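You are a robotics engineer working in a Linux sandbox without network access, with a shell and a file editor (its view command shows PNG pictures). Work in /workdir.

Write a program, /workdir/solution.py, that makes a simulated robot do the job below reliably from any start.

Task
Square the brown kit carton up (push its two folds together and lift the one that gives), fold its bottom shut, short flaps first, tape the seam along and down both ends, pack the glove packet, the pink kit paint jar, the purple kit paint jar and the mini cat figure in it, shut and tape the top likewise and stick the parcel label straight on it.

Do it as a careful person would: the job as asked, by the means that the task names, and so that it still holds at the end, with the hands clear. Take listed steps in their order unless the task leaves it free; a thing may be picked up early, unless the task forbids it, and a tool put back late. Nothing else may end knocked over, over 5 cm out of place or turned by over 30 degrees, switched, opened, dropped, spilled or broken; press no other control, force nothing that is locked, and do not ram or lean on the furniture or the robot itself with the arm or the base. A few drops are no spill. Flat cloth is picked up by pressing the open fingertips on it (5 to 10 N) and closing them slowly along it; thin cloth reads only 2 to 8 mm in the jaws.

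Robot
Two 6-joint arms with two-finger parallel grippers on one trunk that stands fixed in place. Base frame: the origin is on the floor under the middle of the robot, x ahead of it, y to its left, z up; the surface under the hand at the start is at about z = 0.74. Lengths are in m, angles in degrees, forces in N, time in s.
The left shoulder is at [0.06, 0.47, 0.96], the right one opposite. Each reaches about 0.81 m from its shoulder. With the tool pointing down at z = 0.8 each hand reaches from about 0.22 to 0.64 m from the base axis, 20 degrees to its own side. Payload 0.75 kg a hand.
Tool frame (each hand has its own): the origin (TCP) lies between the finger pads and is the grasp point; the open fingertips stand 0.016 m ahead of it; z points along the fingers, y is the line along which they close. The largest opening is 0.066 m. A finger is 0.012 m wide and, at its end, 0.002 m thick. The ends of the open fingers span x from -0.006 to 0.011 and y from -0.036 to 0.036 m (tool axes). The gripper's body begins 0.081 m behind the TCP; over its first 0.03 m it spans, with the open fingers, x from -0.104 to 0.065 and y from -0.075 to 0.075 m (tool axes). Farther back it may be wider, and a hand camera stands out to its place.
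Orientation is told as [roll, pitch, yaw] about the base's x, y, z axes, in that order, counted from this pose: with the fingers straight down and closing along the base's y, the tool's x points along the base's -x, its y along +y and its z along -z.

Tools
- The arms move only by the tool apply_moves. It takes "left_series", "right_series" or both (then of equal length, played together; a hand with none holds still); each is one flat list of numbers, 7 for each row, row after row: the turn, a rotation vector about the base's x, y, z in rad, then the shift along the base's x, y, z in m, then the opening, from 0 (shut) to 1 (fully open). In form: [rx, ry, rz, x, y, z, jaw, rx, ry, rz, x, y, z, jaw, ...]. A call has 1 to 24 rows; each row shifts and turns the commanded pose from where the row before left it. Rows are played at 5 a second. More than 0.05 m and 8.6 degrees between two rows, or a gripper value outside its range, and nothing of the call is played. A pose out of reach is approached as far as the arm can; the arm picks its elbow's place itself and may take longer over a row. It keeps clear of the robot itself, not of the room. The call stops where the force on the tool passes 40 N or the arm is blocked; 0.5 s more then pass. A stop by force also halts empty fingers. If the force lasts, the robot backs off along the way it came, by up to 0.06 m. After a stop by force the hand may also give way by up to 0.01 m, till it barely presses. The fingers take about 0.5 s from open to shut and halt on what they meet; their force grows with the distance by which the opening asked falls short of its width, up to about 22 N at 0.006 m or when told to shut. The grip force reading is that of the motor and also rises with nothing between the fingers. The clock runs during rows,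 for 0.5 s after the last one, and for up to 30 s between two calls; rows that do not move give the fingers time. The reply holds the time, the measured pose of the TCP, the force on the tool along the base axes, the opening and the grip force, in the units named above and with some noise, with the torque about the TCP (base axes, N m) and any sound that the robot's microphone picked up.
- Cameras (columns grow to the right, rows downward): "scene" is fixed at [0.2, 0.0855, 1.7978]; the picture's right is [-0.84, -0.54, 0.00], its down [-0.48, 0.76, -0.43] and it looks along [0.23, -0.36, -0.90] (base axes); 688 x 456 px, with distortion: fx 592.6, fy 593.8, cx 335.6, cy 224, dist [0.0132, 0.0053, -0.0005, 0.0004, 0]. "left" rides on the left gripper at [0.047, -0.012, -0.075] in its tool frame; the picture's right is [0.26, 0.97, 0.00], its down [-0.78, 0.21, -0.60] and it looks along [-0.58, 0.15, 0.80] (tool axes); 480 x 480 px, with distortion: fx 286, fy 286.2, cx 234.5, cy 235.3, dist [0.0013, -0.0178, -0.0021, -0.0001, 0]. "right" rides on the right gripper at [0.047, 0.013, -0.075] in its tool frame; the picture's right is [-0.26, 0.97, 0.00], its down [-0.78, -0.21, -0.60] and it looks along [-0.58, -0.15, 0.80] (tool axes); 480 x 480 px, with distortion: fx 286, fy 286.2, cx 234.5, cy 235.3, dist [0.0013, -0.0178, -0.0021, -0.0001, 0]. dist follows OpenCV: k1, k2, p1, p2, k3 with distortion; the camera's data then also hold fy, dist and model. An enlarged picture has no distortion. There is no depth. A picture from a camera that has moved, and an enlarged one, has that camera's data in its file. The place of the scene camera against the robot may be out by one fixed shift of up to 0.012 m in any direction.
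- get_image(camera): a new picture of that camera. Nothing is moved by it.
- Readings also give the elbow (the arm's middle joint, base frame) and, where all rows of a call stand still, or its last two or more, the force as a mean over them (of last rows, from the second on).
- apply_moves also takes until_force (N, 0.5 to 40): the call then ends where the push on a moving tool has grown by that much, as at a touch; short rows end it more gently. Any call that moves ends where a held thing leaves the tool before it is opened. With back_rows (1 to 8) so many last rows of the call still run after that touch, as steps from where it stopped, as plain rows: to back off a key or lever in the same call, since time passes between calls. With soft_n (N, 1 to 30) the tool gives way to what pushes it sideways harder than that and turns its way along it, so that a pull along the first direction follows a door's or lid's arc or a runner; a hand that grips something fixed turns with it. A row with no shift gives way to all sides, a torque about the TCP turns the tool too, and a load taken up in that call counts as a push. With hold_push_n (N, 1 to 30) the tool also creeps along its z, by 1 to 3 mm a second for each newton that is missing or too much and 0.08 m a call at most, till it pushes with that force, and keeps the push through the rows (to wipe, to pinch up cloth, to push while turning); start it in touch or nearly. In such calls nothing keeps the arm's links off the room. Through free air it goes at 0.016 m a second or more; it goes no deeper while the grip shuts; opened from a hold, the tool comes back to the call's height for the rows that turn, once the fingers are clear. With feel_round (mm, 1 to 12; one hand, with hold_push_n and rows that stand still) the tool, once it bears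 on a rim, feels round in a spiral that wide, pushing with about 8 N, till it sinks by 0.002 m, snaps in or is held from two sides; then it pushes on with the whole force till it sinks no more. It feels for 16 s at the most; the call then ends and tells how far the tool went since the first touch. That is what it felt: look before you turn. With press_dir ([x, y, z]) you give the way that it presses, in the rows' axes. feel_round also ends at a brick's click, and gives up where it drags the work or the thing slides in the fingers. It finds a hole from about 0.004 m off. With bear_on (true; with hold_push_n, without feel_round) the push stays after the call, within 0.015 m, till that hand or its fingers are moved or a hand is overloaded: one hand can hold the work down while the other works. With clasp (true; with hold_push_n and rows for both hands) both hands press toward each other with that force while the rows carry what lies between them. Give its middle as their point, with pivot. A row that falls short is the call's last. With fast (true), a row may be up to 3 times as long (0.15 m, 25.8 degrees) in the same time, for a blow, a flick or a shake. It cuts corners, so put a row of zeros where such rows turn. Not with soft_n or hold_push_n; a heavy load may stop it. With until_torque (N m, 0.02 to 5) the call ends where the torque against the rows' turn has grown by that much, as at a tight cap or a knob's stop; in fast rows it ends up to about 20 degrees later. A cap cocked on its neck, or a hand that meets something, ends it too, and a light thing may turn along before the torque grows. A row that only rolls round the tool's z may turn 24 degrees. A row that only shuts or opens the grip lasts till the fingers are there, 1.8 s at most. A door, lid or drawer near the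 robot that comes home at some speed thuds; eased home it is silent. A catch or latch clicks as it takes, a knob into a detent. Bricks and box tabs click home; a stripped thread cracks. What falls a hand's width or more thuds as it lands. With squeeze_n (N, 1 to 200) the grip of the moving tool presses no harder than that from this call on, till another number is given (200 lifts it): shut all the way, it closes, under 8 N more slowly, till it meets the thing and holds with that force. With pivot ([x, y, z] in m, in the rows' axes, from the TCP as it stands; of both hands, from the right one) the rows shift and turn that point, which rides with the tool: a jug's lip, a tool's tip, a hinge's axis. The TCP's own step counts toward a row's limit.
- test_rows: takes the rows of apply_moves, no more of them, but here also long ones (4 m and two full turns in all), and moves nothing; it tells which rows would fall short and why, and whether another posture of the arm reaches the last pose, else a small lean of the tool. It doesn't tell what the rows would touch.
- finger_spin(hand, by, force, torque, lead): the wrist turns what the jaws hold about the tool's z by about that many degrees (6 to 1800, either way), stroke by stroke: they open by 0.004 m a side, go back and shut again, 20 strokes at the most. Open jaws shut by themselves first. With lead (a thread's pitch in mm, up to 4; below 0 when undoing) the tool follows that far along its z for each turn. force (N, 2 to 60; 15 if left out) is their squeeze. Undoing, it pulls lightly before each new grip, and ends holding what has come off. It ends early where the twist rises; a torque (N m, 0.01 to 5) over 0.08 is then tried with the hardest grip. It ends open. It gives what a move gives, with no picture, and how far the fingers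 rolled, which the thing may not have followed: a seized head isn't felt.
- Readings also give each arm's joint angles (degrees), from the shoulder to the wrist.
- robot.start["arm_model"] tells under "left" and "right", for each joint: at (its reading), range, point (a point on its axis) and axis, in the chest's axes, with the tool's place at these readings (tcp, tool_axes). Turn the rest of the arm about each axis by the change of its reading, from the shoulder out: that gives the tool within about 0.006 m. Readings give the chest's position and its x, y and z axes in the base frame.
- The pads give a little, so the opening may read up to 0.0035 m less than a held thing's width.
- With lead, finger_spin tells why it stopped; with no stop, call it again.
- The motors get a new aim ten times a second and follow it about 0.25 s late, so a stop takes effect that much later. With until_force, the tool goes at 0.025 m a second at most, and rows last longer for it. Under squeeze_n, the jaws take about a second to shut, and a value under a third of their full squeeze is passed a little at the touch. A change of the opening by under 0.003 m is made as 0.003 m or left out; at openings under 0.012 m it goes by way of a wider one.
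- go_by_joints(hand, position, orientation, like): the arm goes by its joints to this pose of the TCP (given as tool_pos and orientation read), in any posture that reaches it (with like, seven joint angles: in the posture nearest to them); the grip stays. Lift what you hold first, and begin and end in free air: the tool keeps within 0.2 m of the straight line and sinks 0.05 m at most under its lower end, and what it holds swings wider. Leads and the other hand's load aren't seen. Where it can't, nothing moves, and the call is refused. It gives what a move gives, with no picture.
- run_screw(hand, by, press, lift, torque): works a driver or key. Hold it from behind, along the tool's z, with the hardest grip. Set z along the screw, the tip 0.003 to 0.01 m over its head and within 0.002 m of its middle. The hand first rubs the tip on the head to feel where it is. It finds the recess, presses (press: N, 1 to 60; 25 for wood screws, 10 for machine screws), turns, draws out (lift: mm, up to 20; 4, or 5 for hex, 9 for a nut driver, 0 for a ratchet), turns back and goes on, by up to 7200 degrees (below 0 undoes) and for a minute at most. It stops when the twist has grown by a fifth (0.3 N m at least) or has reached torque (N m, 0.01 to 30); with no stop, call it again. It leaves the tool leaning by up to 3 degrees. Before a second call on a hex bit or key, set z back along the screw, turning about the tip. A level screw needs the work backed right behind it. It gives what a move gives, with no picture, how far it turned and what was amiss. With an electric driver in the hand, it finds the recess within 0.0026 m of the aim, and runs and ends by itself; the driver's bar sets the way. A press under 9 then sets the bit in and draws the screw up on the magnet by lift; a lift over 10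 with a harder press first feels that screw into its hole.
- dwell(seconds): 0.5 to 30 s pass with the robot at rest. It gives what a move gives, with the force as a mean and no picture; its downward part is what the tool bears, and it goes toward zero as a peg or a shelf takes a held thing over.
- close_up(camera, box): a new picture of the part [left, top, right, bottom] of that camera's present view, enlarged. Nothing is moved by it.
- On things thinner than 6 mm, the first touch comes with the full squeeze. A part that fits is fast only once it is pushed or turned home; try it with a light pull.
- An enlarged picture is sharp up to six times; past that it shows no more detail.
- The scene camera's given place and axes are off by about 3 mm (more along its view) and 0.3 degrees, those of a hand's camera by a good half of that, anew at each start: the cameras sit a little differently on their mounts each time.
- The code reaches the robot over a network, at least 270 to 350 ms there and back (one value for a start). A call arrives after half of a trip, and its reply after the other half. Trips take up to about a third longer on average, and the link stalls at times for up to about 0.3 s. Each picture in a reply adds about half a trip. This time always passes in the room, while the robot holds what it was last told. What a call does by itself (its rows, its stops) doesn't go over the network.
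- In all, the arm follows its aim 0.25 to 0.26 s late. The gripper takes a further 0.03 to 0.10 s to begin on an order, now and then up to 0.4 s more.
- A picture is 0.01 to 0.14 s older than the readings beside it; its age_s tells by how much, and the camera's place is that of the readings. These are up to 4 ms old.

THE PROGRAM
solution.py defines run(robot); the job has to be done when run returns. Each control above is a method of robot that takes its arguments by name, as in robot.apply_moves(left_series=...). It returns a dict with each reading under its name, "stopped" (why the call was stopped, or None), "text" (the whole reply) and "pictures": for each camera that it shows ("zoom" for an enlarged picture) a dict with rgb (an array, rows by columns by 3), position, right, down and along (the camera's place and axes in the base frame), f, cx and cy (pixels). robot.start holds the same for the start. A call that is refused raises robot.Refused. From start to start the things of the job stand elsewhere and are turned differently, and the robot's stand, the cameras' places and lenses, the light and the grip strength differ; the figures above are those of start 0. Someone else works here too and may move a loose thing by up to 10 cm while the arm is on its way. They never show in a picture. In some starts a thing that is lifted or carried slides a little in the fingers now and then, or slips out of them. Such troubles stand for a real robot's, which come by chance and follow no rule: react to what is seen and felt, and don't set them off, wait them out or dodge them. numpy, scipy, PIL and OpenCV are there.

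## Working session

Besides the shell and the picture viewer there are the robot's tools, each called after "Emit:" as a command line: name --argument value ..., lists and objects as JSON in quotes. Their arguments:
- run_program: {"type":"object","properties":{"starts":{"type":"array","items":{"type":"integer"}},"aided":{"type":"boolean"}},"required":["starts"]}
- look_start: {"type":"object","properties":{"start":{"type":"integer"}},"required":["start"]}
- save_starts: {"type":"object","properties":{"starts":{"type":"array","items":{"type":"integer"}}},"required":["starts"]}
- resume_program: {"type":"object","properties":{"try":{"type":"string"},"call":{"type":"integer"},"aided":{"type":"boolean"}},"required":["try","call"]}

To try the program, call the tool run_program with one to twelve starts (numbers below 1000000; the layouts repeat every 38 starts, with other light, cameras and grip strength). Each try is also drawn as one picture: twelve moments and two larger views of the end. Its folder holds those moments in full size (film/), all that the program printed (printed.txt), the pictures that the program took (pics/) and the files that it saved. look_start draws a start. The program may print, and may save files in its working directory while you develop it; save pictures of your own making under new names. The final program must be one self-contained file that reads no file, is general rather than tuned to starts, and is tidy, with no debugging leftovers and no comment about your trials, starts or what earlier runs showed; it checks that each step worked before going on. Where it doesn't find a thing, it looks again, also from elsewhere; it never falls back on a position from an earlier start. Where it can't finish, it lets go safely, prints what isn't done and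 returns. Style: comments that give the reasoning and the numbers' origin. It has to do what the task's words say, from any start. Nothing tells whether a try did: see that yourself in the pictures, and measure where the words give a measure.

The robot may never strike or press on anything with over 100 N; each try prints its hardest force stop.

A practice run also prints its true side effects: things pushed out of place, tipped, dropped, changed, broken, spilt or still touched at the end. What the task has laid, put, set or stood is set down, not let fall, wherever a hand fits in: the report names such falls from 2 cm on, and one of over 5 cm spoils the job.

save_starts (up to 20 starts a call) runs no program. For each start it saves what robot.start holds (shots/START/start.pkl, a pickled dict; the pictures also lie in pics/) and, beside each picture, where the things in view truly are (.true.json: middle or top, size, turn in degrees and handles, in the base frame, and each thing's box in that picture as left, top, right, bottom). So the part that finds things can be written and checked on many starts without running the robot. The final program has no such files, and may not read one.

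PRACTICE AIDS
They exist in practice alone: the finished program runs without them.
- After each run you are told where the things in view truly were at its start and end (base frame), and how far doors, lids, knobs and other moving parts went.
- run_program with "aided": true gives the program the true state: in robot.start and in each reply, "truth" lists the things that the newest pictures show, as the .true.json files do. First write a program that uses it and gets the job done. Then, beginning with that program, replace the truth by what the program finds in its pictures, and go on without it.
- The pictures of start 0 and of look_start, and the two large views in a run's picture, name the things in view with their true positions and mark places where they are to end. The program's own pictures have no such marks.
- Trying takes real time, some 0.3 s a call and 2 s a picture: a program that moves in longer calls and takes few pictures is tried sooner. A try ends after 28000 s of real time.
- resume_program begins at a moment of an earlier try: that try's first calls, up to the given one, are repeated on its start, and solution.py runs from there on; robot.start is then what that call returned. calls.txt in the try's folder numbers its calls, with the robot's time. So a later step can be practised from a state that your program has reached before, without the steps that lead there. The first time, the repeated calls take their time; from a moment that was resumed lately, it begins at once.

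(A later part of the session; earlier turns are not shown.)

Emit:
run_program --starts '[1,6,10,14,21,28,33,278]' --aided true

```text
start 1: the program ran to its end; ended at 872 s after 402 calls; force stops 0; side effects: none; picture: runs/136_start1/film.png
truly, at the start (base frame, m): brown kit carton middle [0.492, -0.237, 0.742], turned -112.0 degrees; glove packet middle [0.354, 0.099, 0.753], turned 71.0 degrees; brown kit carton inside top [0.45, -0.22, 0.818], turned -112.0 degrees; kit paint jar middle [0.335, -0.077, 0.765], turned -112.0 degrees; kit paint jar middle [0.38, 0.191, 0.765], turned -3.0 degrees; mini cat figure middle [0.491, 0.069, 0.778], turned 104.0 degrees; parcel label middle [0.483, 0.2, 0.815], turned -108.0 degrees; brown kit carton back bottom flap middle [0.354, -0.343, 0.751], turned to 0.0 degrees (shut 90.0, open 0.0); brown kit carton front bottom flap middle [0.409, -0.204, 0.742], turned to 0.0 degrees (shut 90.0, open 0.0); brown kit carton left bottom flap middle [0.426, -0.173, 0.748], turned to 0.0 degrees (shut 90.0, open 0.0); label feeder middle [0.507, 0.192, 0.777], turned -108.0 degrees; brown kit carton back wall middle [0.437, -0.376, 0.751], turned to 178.0 degrees (shut 90.0, open 0.0); brown kit carton left wall middle [0.505, -0.204, 0.748], turned to 2.0 degrees (shut 90.0, open 0.0); brown kit carton back top flap middle [0.52, -0.409, 0.751], turned to 0.0 degrees (shut 90.0, open 0.0); brown kit carton left top flap middle [0.584, -0.235, 0.748], turned to 0.0 degrees (shut 90.0, open 0.0); brown kit carton front top flap middle [0.575, -0.269, 0.742], turned to 0.0 degrees (shut 90.0, open 0.0)
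truly, at the end (base frame, m): brown kit carton middle [0.513, -0.251, 0.742], turned -140.0 degrees; glove packet middle [0.354, 0.099, 0.753], turned 71.0 degrees; brown kit carton inside top [0.485, -0.217, 0.818], turned -140.0 degrees; kit paint jar middle [0.335, -0.077, 0.765], turned -112.0 degrees; kit paint jar middle [0.38, 0.191, 0.765], turned -3.0 degrees; mini cat figure middle [0.491, 0.069, 0.778], turned 104.0 degrees; parcel label middle [0.483, 0.2, 0.815], turned -108.0 degrees; brown kit carton right wall middle [0.372, -0.371, 0.744], turned to 2.0 degrees (shut 90.0, open 0.0); brown kit carton right bottom flap middle [0.317, -0.306, 0.744], turned to 0.1 degrees (shut 90.0, open 0.0); brown kit carton back wall middle [0.399, -0.348, 0.751], turned to 178.0 degrees (shut 90.0, open 0.0); brown kit carton back bottom flap middle [0.342, -0.28, 0.751], turned to 0.1 degrees (shut 90.0, open 0.0); brown kit carton right top flap middle [0.427, -0.435, 0.744], turned to -0.0 degrees (shut 90.0, open 0.0); brown kit carton back top flap middle [0.457, -0.415, 0.751], turned to 0.5 degrees (shut 90.0, open 0.0); brown kit carton front bottom flap middle [0.456, -0.183, 0.742], turned to 0.0 degrees (shut 90.0, open 0.0); brown kit carton front top flap middle [0.571, -0.318, 0.742], turned to 0.1 degrees (shut 90.0, open 0.0); red tape gun middle [0.545, -0.609, 0.769], turned 6.0 degrees
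truly, parts that move: brown kit carton back bottom flap turns from 90 (shut) to 0 (open) degrees: 0 at the start, 0 to 0.1 on the way, 0.1 at the end; brown kit carton front bottom flap turns from 90 (shut) to 0 (open) degrees: 0 at the start, 0 to 0 on the way, 0 at the end; brown kit carton left bottom flap turns from 90 (shut) to 0 (open) degrees: 0 at the start, 0 to 0.1 on the way, 0.1 at the end; brown kit carton back wall turns from 90 (shut) to 0 (open) degrees: 178 at the start, 178 to 178 on the way, 178 at the end; brown kit carton left wall turns from 90 (shut) to 0 (open) degrees: 2 at the start, 2 to 2 on the way, 2 at the end; brown kit carton back top flap turns from 90 (shut) to 0 (open) degrees: 0 at the start, 0 to 0.5 on the way, 0.5 at the end; brown kit carton left top flap turns from 90 (shut) to 0 (open) degrees: 0 at the start, 0 to 0.1 on the way, 0.1 at the end; brown kit carton front top flap turns from 90 (shut) to 0 (open) degrees: 0 at the start, 0 to 0.1 on the way, 0.1 at the end

start 6: the program ran to its end; ended at 378 s after 175 calls; force stops 0; side effects: none; picture: runs/136_start6/film.png
truly, at the start (base frame, m): brown kit carton middle [0.396, -0.014, 0.742], turned -108.0 degrees; glove packet middle [0.352, 0.351, 0.753], turned 67.0 degrees; brown kit carton inside top [0.354, -0.001, 0.818], turned -108.0 degrees; kit paint jar middle [0.338, 0.231, 0.765], turned 96.0 degrees; kit paint jar middle [0.474, 0.252, 0.765], turned -142.0 degrees; mini cat figure middle [0.442, 0.174, 0.778], turned -100.0 degrees; parcel label middle [0.602, 0.171, 0.815], turned -111.0 degrees; brown kit carton left wall middle [0.407, 0.019, 0.748], turned to 2.0 degrees (shut 90.0, open 0.0); brown kit carton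 front bottom flap middle [0.311, 0.013, 0.742], turned to 0.0 degrees (shut 90.0, open 0.0); brown kit carton back wall middle [0.351, -0.157, 0.751], turned to 178.0 degrees (shut 90.0, open 0.0); brown kit carton left bottom flap middle [0.326, 0.045, 0.748], turned to 0.0 degrees (shut 90.0, open 0.0); brown kit carton back bottom flap middle [0.266, -0.13, 0.751], turned to 0.0 degrees (shut 90.0, open 0.0); brown kit carton front top flap middle [0.481, -0.041, 0.742], turned to 0.0 degrees (shut 90.0, open 0.0); brown kit carton left top flap middle [0.488, -0.006, 0.748], turned to 0.0 degrees (shut 90.0, open 0.0); brown kit carton back top flap middle [0.435, -0.184, 0.751], turned to 0.0 degrees (shut 90.0, open 0.0); label feeder middle [0.627, 0.162, 0.777], turned -111.0 degrees
truly, at the end (base frame, m): brown kit carton middle [0.396, -0.014, 0.742], turned -108.0 degrees; glove packet middle [0.352, 0.351, 0.753], turned 67.0 degrees; brown kit carton inside top [0.354, -0.001, 0.818], turned -108.0 degrees; kit paint jar middle [0.338, 0.231, 0.765], turned 96.0 degrees; kit paint jar middle [0.474, 0.252, 0.765], turned -142.0 degrees; mini cat figure middle [0.442, 0.174, 0.778], turned -100.0 degrees; parcel label middle [0.602, 0.171, 0.815], turned -111.0 degrees; red tape gun middle [0.546, -0.533, 0.769], turned 14.0 degrees; brown kit carton left bottom flap middle [0.326, 0.045, 0.748], turned to 0.0 degrees (shut 90.0, open 0.0); brown kit carton front bottom flap middle [0.311, 0.013, 0.742], turned to 0.0 degrees (shut 90.0, open 0.0); brown kit carton left wall middle [0.407, 0.019, 0.748], turned to 2.0 degrees (shut 90.0, open 0.0); leaflet middle [0.771, -0.253, 0.873], turned -80.0 degrees; brown kit carton back top flap middle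 [0.435, -0.184, 0.751], turned to 0.0 degrees (shut 90.0, open 0.0); brown kit carton left top flap middle [0.488, -0.006, 0.748], turned to 0.0 degrees (shut 90.0, open 0.0)
truly, parts that move: brown kit carton left wall turns from 90 (shut) to 0 (open) degrees: 2 at the start, 2 to 2 on the way, 2 at the end; brown kit carton front bottom flap turns from 90 (shut) to 0 (open) degrees: 0 at the start, 0 to 0 on the way, 0 at the end; brown kit carton back wall turns from 90 (shut) to 0 (open) degrees: 178 at the start, 178 to 178 on the way, 178 at the end; brown kit carton left bottom flap turns from 90 (shut) to 0 (open) degrees: 0 at the start, 0 to 0 on the way, 0 at the end; brown kit carton back bottom flap turns from 90 (shut) to 0 (open) degrees: 0 at the start, 0 to 0 on the way, 0 at the end; brown kit carton front top flap turns from 90 (shut) to 0 (open) degrees: 0 at the start, 0 to 0 on the way, 0 at the end; brown kit carton left top flap turns from 90 (shut) to 0 (open) degrees: 0 at the start, 0 to 0 on the way, 0 at the end; brown kit carton back top flap turns from 90 (shut) to 0 (open) degrees: 0 at the start, 0 to 0 on the way, 0 at the end

start 10: the program ran to its end; ended at 1059 s after 620 calls; force stops 0; side effects: none; picture: runs/136_start10/film.png
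truly, at the start (base frame, m): glove packet middle [0.38, 0.165, 0.753], turned 102.0 degrees; brown kit carton inside top [0.415, -0.138, 0.818], turned -110.0 degrees; kit paint jar middle [0.592, 0.019, 0.765], turned -49.0 degrees; kit paint jar middle [0.388, 0.039, 0.765], turned 171.0 degrees; mini cat figure middle [0.475, 0.086, 0.778], turned 109.0 degrees; parcel label middle [0.585, 0.148, 0.815], turned -68.0 degrees; brown kit carton back wall middle [0.405, -0.294, 0.751], turned to 178.0 degrees (shut 90.0, open 0.0); brown kit carton left wall middle [0.468, -0.12, 0.748], turned to 2.0 degrees (shut 90.0, open 0.0); brown kit carton front bottom flap middle [0.373, -0.123, 0.742], turned to 0.0 degrees (shut 90.0, open 0.0); brown kit carton back bottom flap middle [0.322, -0.264, 0.751], turned to 0.0 degrees (shut 90.0, open 0.0); brown kit carton left bottom flap middle [0.389, -0.091, 0.748], turned to 0.0 degrees (shut 90.0, open 0.0); brown kit carton front top flap middle [0.54, -0.184, 0.742], turned to 0.0 degrees (shut 90.0, open 0.0); brown kit carton back top flap middle [0.489, -0.325, 0.751], turned to 0.0 degrees (shut 90.0, open 0.0); brown kit carton left top flap middle [0.548, -0.15, 0.748], turned to 0.0 degrees (shut 90.0, open 0.0); leaflet middle [0.791, -0.152, 0.873], turned -92.0 degrees
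truly, at the end (base frame, m): brown kit carton middle [0.456, -0.153, 0.742], turned -110.0 degrees; glove packet middle [0.38, 0.165, 0.753], turned 102.0 degrees; brown kit carton inside top [0.415, -0.138, 0.818], turned -110.0 degrees; kit paint jar middle [0.592, 0.019, 0.765], turned -49.0 degrees; kit paint jar middle [0.388, 0.039, 0.765], turned 171.0 degrees; mini cat figure middle [0.475, 0.086, 0.778], turned 109.0 degrees; parcel label middle [0.585, 0.148, 0.815], turned -68.0 degrees; brown kit carton right bottom flap middle [0.313, -0.298, 0.744], turned to -0.0 degrees (shut 90.0, open 0.0); brown kit carton right wall middle [0.393, -0.327, 0.744], turned to 2.0 degrees (shut 90.0, open 0.0); red tape gun middle [0.415, -0.565, 0.769], turned 21.0 degrees; brown kit carton back bottom flap middle [0.322, -0.264, 0.751], turned to 0.0 degrees (shut 90.0, open 0.0); brown kit carton back wall middle [0.405, -0.294, 0.751], turned to 178.0 degrees (shut 90.0, open 0.0); brown kit carton back top flap middle [0.489, -0.325, 0.751], turned to 0.0 degrees (shut 90.0, open 0.0); label feeder middle [0.609, 0.158, 0.777], turned -68.0 degrees
truly, parts that move: brown kit carton back wall turns from 90 (shut) to 0 (open) degrees: 178 at the start, 178 to 178 on the way, 178 at the end; brown kit carton left wall turns from 90 (shut) to 0 (open) degrees: 2 at the start, 2 to 2 on the way, 2 at the end; brown kit carton front bottom flap turns from 90 (shut) to 0 (open) degrees: 0 at the start, 0 to 0 on the way, 0 at the end; brown kit carton back bottom flap turns from 90 (shut) to 0 (open) degrees: 0 at the start, 0 to 0 on the way, 0 at the end; brown kit carton left bottom flap turns from 90 (shut) to 0 (open) degrees: 0 at the start, 0 to 0 on the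 way, 0 at the end; brown kit carton front top flap turns from 90 (shut) to 0 (open) degrees: 0 at the start, 0 to 0 on the way, 0 at the end; brown kit carton back top flap turns from 90 (shut) to 0 (open) degrees: 0 at the start, 0 to 0 on the way, 0 at the end; brown kit carton left top flap turns from 90 (shut) to 0 (open) degrees: 0 at the start, 0 to 0 on the way, 0 at the end

start 14: the program ran to its end; ended at 730 s after 350 calls; force stops 0; side effects: none; picture: runs/136_start14/film.png
truly, at the start (base frame, m): brown kit carton middle [0.474, -0.205, 0.742], turned -90.0 degrees; glove packet middle [0.331, -0.039, 0.753], turned 128.0 degrees; brown kit carton inside top [0.429, -0.205, 0.818], turned -90.0 degrees; kit paint jar middle [0.524, -0.02, 0.765], turned -102.0 degrees; kit paint jar middle [0.45, 0.169, 0.765], turned 29.0 degrees; mini cat figure middle [0.309, 0.1, 0.778], turned 25.0 degrees; parcel label middle [0.594, 0.095, 0.815], turned -90.0 degrees; brown kit carton left bottom flap middle [0.389, -0.17, 0.748], turned to 0.0 degrees (shut 90.0, open 0.0); brown kit carton front bottom flap middle [0.385, -0.205, 0.742], turned to 0.0 degrees (shut 90.0, open 0.0); label feeder middle [0.62, 0.095, 0.777], turned -90.0 degrees; brown kit carton left wall middle [0.474, -0.17, 0.748], turned to 2.0 degrees (shut 90.0, open 0.0); brown kit carton back bottom flap middle [0.385, -0.355, 0.751], turned to 0.0 degrees (shut 90.0, open 0.0); brown kit carton right bottom flap middle [0.389, -0.39, 0.744], turned to -0.0 degrees (shut 90.0, open 0.0); brown kit carton left top flap middle [0.559, -0.17, 0.748], turned to 0.0 degrees (shut 90.0, open 0.0); brown kit carton back wall middle [0.474, -0.355, 0.751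], turned to 178.0 degrees (shut 90.0, open 0.0); brown kit carton front top flap middle [0.563, -0.205, 0.742], turned to 0.0 degrees (shut 90.0, open 0.0)
truly, at the end (base frame, m): brown kit carton middle [0.47, -0.194, 0.742], turned -87.0 degrees; glove packet middle [0.331, -0.039, 0.753], turned 128.0 degrees; brown kit carton inside top [0.426, -0.196, 0.818], turned -87.0 degrees; kit paint jar middle [0.524, -0.02, 0.765], turned -102.0 degrees; kit paint jar middle [0.45, 0.169, 0.765], turned 29.0 degrees; mini cat figure middle [0.309, 0.1, 0.778], turned 25.0 degrees; parcel label middle [0.594, 0.095, 0.815], turned -90.0 degrees; red tape gun middle [0.494, -0.628, 0.769], turned 12.0 degrees
truly, parts that move: brown kit carton left bottom flap turns from 90 (shut) to 0 (open) degrees: 0 at the start, 0 to 0.1 on the way, 0.1 at the end; brown kit carton front bottom flap turns from 90 (shut) to 0 (open) degrees: 0 at the start, 0 to 0.2 on the way, 0.2 at the end; brown kit carton left wall turns from 90 (shut) to 0 (open) degrees: 2 at the start, 2 to 2 on the way, 2 at the end; brown kit carton back bottom flap turns from 90 (shut) to 0 (open) degrees: 0 at the start, 0 to 0.1 on the way, 0.1 at the end; brown kit carton right bottom flap turns from 90 (shut) to 0 (open) degrees: -0 at the start, -0 to 0.2 on the way, 0.2 at the end; brown kit carton left top flap turns from 90 (shut) to 0 (open) degrees: 0 at the start, 0 to 0 on the way, 0 at the end; brown kit carton back wall turns from 90 (shut) to 0 (open) degrees: 178 at the start, 178 to 178 on the way, 178 at the end; brown kit carton front top flap turns from 90 (shut) to 0 (open) degrees: 0 at the start, 0 to 0.1 on the way, 0.1 at the end

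start 21: the program ran to its end; ended at 1690 s after 830 calls; force stops 0; side effects: none; picture: runs/136_start21/film.png
truly, at the start (base frame, m): brown kit carton middle [0.473, -0.185, 0.742], turned -61.0 degrees; glove packet middle [0.365, 0.209, 0.753], turned -141.0 degrees; brown kit carton inside top [0.434, -0.207, 0.818], turned -61.0 degrees; kit paint jar middle [0.451, 0.105, 0.765], turned -33.0 degrees; kit paint jar middle [0.519, 0.218, 0.765], turned -166.0 degrees; mini cat figure middle [0.413, 0.35, 0.778], turned 113.0 degrees; parcel label middle [0.589, 0.099, 0.815], turned -79.0 degrees; brown kit carton left bottom flap middle [0.382, -0.195, 0.748], turned to 0.0 degrees (shut 90.0, open 0.0); brown kit carton front bottom flap middle [0.396, -0.228, 0.742], turned to 0.0 degrees (shut 90.0, open 0.0); brown kit carton left wall middle [0.456, -0.154, 0.748], turned to 2.0 degrees (shut 90.0, open 0.0); brown kit carton left top flap middle [0.531, -0.113, 0.748], turned to 0.0 degrees (shut 90.0, open 0.0); brown kit carton front top flap middle [0.551, -0.142, 0.742], turned to 0.0 degrees (shut 90.0, open 0.0)
truly, at the end (base frame, m): brown kit carton middle [0.473, -0.185, 0.742], turned -61.0 degrees; glove packet middle [0.365, 0.209, 0.753], turned -141.0 degrees; brown kit carton inside top [0.434, -0.207, 0.818], turned -61.0 degrees; kit paint jar middle [0.451, 0.105, 0.765], turned -33.0 degrees; kit paint jar middle [0.519, 0.218, 0.765], turned -166.0 degrees; mini cat figure middle [0.413, 0.35, 0.778], turned 113.0 degrees; parcel label middle [0.589, 0.099, 0.815], turned -79.0 degrees; brown kit carton back bottom flap middle [0.468, -0.359, 0.751], turned to 0.0 degrees (shut 90.0, open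 0.0); red tape gun middle [0.528, -0.542, 0.817], turned 100.0 degrees; brown kit carton front bottom flap middle [0.396, -0.228, 0.742], turned to 0.0 degrees (shut 90.0, open 0.0); brown kit carton left bottom flap middle [0.382, -0.195, 0.748], turned to 0.0 degrees (shut 90.0, open 0.0); brown kit carton back wall middle [0.546, -0.317, 0.751], turned to 178.0 degrees (shut 90.0, open 0.0); brown kit carton left wall middle [0.456, -0.154, 0.748], turned to 2.0 degrees (shut 90.0, open 0.0)
truly, parts that move: brown kit carton left bottom flap turns from 90 (shut) to 0 (open) degrees: 0 at the start, 0 to 0 on the way, 0 at the end; brown kit carton front bottom flap turns from 90 (shut) to 0 (open) degrees: 0 at the start, 0 to 0 on the way, 0 at the end; brown kit carton left wall turns from 90 (shut) to 0 (open) degrees: 2 at the start, 2 to 2 on the way, 2 at the end; brown kit carton left top flap turns from 90 (shut) to 0 (open) degrees: 0 at the start, 0 to 0 on the way, 0 at the end; brown kit carton front top flap turns from 90 (shut) to 0 (open) degrees: 0 at the start, 0 to 0 on the way, 0 at the end; brown kit carton back bottom flap turns from 90 (shut) to 0 (open) degrees: 0 at the start, 0 to 0 on the way, 0 at the end; brown kit carton back wall turns from 90 (shut) to 0 (open) degrees: 178 at the start, 178 to 178 on the way, 178 at the end; brown kit carton back top flap turns from 90 (shut) to 0 (open) degrees: 0 at the start, 0 to 0 on the way, 0 at the end

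start 28: the program ran to its end; ended at 505 s after 257 calls; force stops 0; side effects: none; picture: runs/136_start28/film.png
truly, at the start (base frame, m): brown kit carton middle [0.383, -0.104, 0.742], turned -55.0 degrees; glove packet middle [0.408, 0.203, 0.753], turned 128.0 degrees; brown kit carton inside top [0.346, -0.129, 0.818], turned -55.0 degrees; kit paint jar middle [0.544, 0.03, 0.765], turned -162.0 degrees; kit paint jar middle [0.431, 0.341, 0.765], turned -88.0 degrees; mini cat figure middle [0.505, 0.353, 0.778], turned -16.0 degrees; parcel label middle [0.512, 0.186, 0.815], turned -96.0 degrees; brown kit carton left wall middle [0.363, -0.075, 0.748], turned to 2.0 degrees (shut 90.0, open 0.0); brown kit carton left bottom flap middle [0.293, -0.123, 0.748], turned to 0.0 degrees (shut 90.0, open 0.0); brown kit carton front bottom flap middle [0.309, -0.155, 0.742], turned to 0.0 degrees (shut 90.0, open 0.0); brown kit carton left top flap middle [0.433, -0.027, 0.748], turned to 0.0 degrees (shut 90.0, open 0.0); brown kit carton front top flap middle [0.456, -0.054, 0.742], turned to 0.0 degrees (shut 90.0, open 0.0); brown kit carton back wall middle [0.468, -0.228, 0.751], turned to 178.0 degrees (shut 90.0, open 0.0); brown kit carton back bottom flap middle [0.395, -0.278, 0.751], turned to 0.0 degrees (shut 90.0, open 0.0); brown kit carton back top flap middle [0.541, -0.177, 0.751], turned to 0.0 degrees (shut 90.0, open 0.0); label feeder middle [0.538, 0.183, 0.777], turned -96.0 degrees
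truly, at the end (base frame, m): brown kit carton middle [0.383, -0.103, 0.742], turned -56.0 degrees; glove packet middle [0.408, 0.203, 0.753], turned 128.0 degrees; brown kit carton inside top [0.346, -0.128, 0.818], turned -56.0 degrees; kit paint jar middle [0.544, 0.03, 0.765], turned -162.0 degrees; kit paint jar middle [0.431, 0.341, 0.765], turned -88.0 degrees; mini cat figure middle [0.505, 0.353, 0.778], turned -16.0 degrees; parcel label middle [0.512, 0.186, 0.815], turned -96.0 degrees; brown kit carton back bottom flap middle [0.393, -0.277, 0.751], turned to -0.0 degrees (shut 90.0, open 0.0); red tape gun middle [0.506, -0.424, 0.769], turned 10.0 degrees; label feeder middle [0.538, 0.183, 0.777], turned -96.0 degrees; brown kit carton back wall middle [0.467, -0.227, 0.751], turned to 178.0 degrees (shut 90.0, open 0.0); brown kit carton front bottom flap middle [0.309, -0.153, 0.742], turned to 0.0 degrees (shut 90.0, open 0.0); brown kit carton left bottom flap middle [0.293, -0.122, 0.748], turned to 0.0 degrees (shut 90.0, open 0.0); brown kit carton left top flap middle [0.433, -0.026, 0.748], turned to 0.0 degrees (shut 90.0, open 0.0)
truly, parts that move: brown kit carton left wall turns from 90 (shut) to 0 (open) degrees: 2 at the start, 2 to 2 on the way, 2 at the end; brown kit carton left bottom flap turns from 90 (shut) to 0 (open) degrees: 0 at the start, 0 to 0 on the way, 0 at the end; brown kit carton front bottom flap turns from 90 (shut) to 0 (open) degrees: 0 at the start, 0 to 0 on the way, 0 at the end; brown kit carton left top flap turns from 90 (shut) to 0 (open) degrees: 0 at the start, 0 to 0 on the way, 0 at the end; brown kit carton front top flap turns from 90 (shut) to 0 (open) degrees: 0 at the start, 0 to 0 on the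 way, 0 at the end; brown kit carton back wall turns from 90 (shut) to 0 (open) degrees: 178 at the start, 178 to 178 on the way, 178 at the end; brown kit carton back bottom flap turns from 90 (shut) to 0 (open) degrees: 0 at the start, 0 to 0 on the way, -0 at the end; brown kit carton back top flap turns from 90 (shut) to 0 (open) degrees: 0 at the start, 0 to 0 on the way, 0 at the end

start 33: the program ran to its end; ended at 381 s after 191 calls; force stops 0; side effects: none; picture: runs/136_start33/film.png
truly, at the start (base frame, m): brown kit carton middle [0.371, -0.231, 0.742], turned -91.0 degrees; glove packet middle [0.427, -0.017, 0.753], turned -95.0 degrees; brown kit carton inside top [0.326, -0.23, 0.818], turned -91.0 degrees; kit paint jar middle [0.592, -0.11, 0.765], turned -27.0 degrees; kit paint jar middle [0.315, 0.116, 0.765], turned -82.0 degrees; mini cat figure middle [0.393, 0.172, 0.778], turned -75.0 degrees; parcel label middle [0.544, 0.045, 0.815], turned -90.0 degrees; label feeder middle [0.57, 0.045, 0.777], turned -90.0 degrees; brown kit carton back wall middle [0.369, -0.381, 0.751], turned to 178.0 degrees (shut 90.0, open 0.0); brown kit carton back top flap middle [0.458, -0.382, 0.751], turned to 0.0 degrees (shut 90.0, open 0.0); brown kit carton left wall middle [0.371, -0.196, 0.748], turned to 2.0 degrees (shut 90.0, open 0.0); brown kit carton front top flap middle [0.459, -0.232, 0.742], turned to 0.0 degrees (shut 90.0, open 0.0); brown kit carton back bottom flap middle [0.28, -0.379, 0.751], turned to 0.0 degrees (shut 90.0, open 0.0); brown kit carton left top flap middle [0.456, -0.197, 0.748], turned to 0.0 degrees (shut 90.0, open 0.0); brown kit carton front bottom flap middle [0.282, -0.23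, 0.742], turned to 0.0 degrees (shut 90.0, open 0.0); brown kit carton left bottom flap middle [0.286, -0.194, 0.748], turned to 0.0 degrees (shut 90.0, open 0.0)
truly, at the end (base frame, m): brown kit carton middle [0.362, -0.225, 0.742], turned -87.0 degrees; glove packet middle [0.427, -0.017, 0.753], turned -95.0 degrees; brown kit carton inside top [0.318, -0.228, 0.818], turned -87.0 degrees; kit paint jar middle [0.592, -0.11, 0.765], turned -27.0 degrees; kit paint jar middle [0.315, 0.116, 0.765], turned -82.0 degrees; mini cat figure middle [0.393, 0.172, 0.778], turned -75.0 degrees; parcel label middle [0.544, 0.045, 0.815], turned -90.0 degrees; red tape gun middle [0.433, -0.673, 0.769], turned 11.0 degrees; brown kit carton right wall middle [0.373, -0.41, 0.744], turned to 2.0 degrees (shut 90.0, open 0.0); brown kit carton right bottom flap middle [0.288, -0.415, 0.744], turned to 0.0 degrees (shut 90.0, open 0.0); brown kit carton right top flap middle [0.457, -0.405, 0.744], turned to -0.0 degrees (shut 90.0, open 0.0); brown kit carton back wall middle [0.371, -0.375, 0.751], turned to 178.0 degrees (shut 90.0, open 0.0); brown kit carton back bottom flap middle [0.282, -0.38, 0.751], turned to 0.0 degrees (shut 90.0, open 0.0); brown kit carton back top flap middle [0.459, -0.37, 0.751], turned to 0.4 degrees (shut 90.0, open 0.0)
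truly, parts that move: brown kit carton back wall turns from 90 (shut) to 0 (open) degrees: 178 at the start, 178 to 178 on the way, 178 at the end; brown kit carton back top flap turns from 90 (shut) to 0 (open) degrees: 0 at the start, 0 to 0.4 on the way, 0.4 at the end; brown kit carton left wall turns from 90 (shut) to 0 (open) degrees: 2 at the start, 2 to 2 on the way, 2 at the end; brown kit carton front top flap turns from 90 (shut) to 0 (open) degrees: 0 at the start, 0 to 0 on the way, 0 at the end; brown kit carton back bottom flap turns from 90 (shut) to 0 (open) degrees: 0 at the start, 0 to 0 on the way, 0 at the end; brown kit carton left top flap turns from 90 (shut) to 0 (open) degrees: 0 at the start, 0 to 0 on the way, 0 at the end; brown kit carton front bottom flap turns from 90 (shut) to 0 (open) degrees: 0 at the start, 0 to 0 on the way, 0 at the end; brown kit carton left bottom flap turns from 90 (shut) to 0 (open) degrees: 0 at the start, 0 to 0 on the way, 0 at the end

start 278: the program ran to its end; ended at 736 s after 367 calls; force stops 1, the hardest at 40 N; side effects: none; picture: runs/136_start278/film.png
truly, at the start (base frame, m): glove packet middle [0.447, 0.049, 0.753], turned 79.0 degrees; brown kit carton inside top [0.407, -0.143, 0.818], turned -103.0 degrees; kit paint jar middle [0.326, 0.16, 0.765], turned -100.0 degrees; kit paint jar middle [0.396, 0.249, 0.765], turned 69.0 degrees; mini cat figure middle [0.53, 0.012, 0.778], turned -90.0 degrees; parcel label middle [0.614, 0.107, 0.815], turned -86.0 degrees; brown kit carton front bottom flap middle [0.364, -0.133, 0.742], turned to 0.0 degrees (shut 90.0, open 0.0); brown kit carton left bottom flap middle [0.375, -0.1, 0.748], turned to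 0.0 degrees (shut 90.0, open 0.0); brown kit carton back bottom flap middle [0.331, -0.279, 0.751], turned to 0.0 degrees (shut 90.0, open 0.0); brown kit carton left wall middle [0.458, -0.119, 0.748], turned to 2.0 degrees (shut 90.0, open 0.0); brown kit carton back wall middle [0.417, -0.299, 0.751], turned to 178.0 degrees (shut 90.0, open 0.0); brown kit carton left top flap middle [0.541, -0.137, 0.748], turned to 0.0 degrees (shut 90.0, open 0.0); brown kit carton front top flap middle [0.537, -0.172, 0.742], turned to 0.0 degrees (shut 90.0, open 0.0); brown kit carton back top flap middle [0.504, -0.319, 0.751], turned to 0.0 degrees (shut 90.0, open 0.0)
truly, at the end (base frame, m): brown kit carton middle [0.45, -0.153, 0.742], turned -103.0 degrees; glove packet middle [0.447, 0.049, 0.753], turned 79.0 degrees; brown kit carton inside top [0.407, -0.143, 0.818], turned -103.0 degrees; kit paint jar middle [0.326, 0.16, 0.765], turned -100.0 degrees; kit paint jar middle [0.396, 0.249, 0.765], turned 69.0 degrees; mini cat figure middle [0.53, 0.012, 0.778], turned -90.0 degrees; parcel label middle [0.614, 0.107, 0.815], turned -86.0 degrees; brown kit carton right bottom flap middle [0.326, -0.314, 0.744], turned to 0.1 degrees (shut 90.0, open 0.0); brown kit carton back bottom flap middle [0.33, -0.279, 0.751], turned to 0.0 degrees (shut 90.0, open 0.0); brown kit carton back wall middle [0.417, -0.299, 0.751], turned to 178.0 degrees (shut 90.0, open 0.0); brown kit carton back top flap middle [0.504, -0.318, 0.751], turned to 0.5 degrees (shut 90.0, open 0.0); brown kit carton front bottom flap middle [0.364, -0.133, 0.742], turned to 0.0 degrees (shut 90.0, open 0.0); brown kit carton left bottom flap middle [0.375, -0.1, 0.748], turned to 0.0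 degrees (shut 90.0, open 0.0); red tape gun middle [0.568, -0.603, 0.769], turned 9.0 degrees; brown kit carton left wall middle [0.458, -0.118, 0.748], turned to 2.0 degrees (shut 90.0, open 0.0)
truly, parts that move: brown kit carton front bottom flap turns from 90 (shut) to 0 (open) degrees: 0 at the start, 0 to 0 on the way, 0 at the end; brown kit carton left bottom flap turns from 90 (shut) to 0 (open) degrees: 0 at the start, 0 to 0 on the way, 0 at the end; brown kit carton back bottom flap turns from 90 (shut) to 0 (open) degrees: 0 at the start, 0 to 0 on the way, 0 at the end; brown kit carton left wall turns from 90 (shut) to 0 (open) degrees: 2 at the start, 2 to 2 on the way, 2 at the end; brown kit carton back wall turns from 90 (shut) to 0 (open) degrees: 178 at the start, 178 to 178 on the way, 178 at the end; brown kit carton left top flap turns from 90 (shut) to 0 (open) degrees: 0 at the start, 0 to 0 on the way, 0 at the end; brown kit carton front top flap turns from 90 (shut) to 0 (open) degrees: 0 at the start, 0 to 0.1 on the way, 0.1 at the end; brown kit carton back top flap turns from 90 (shut) to 0 (open) degrees: 0 at the start, 0 to 0.5 on the way, 0.5 at the end
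```

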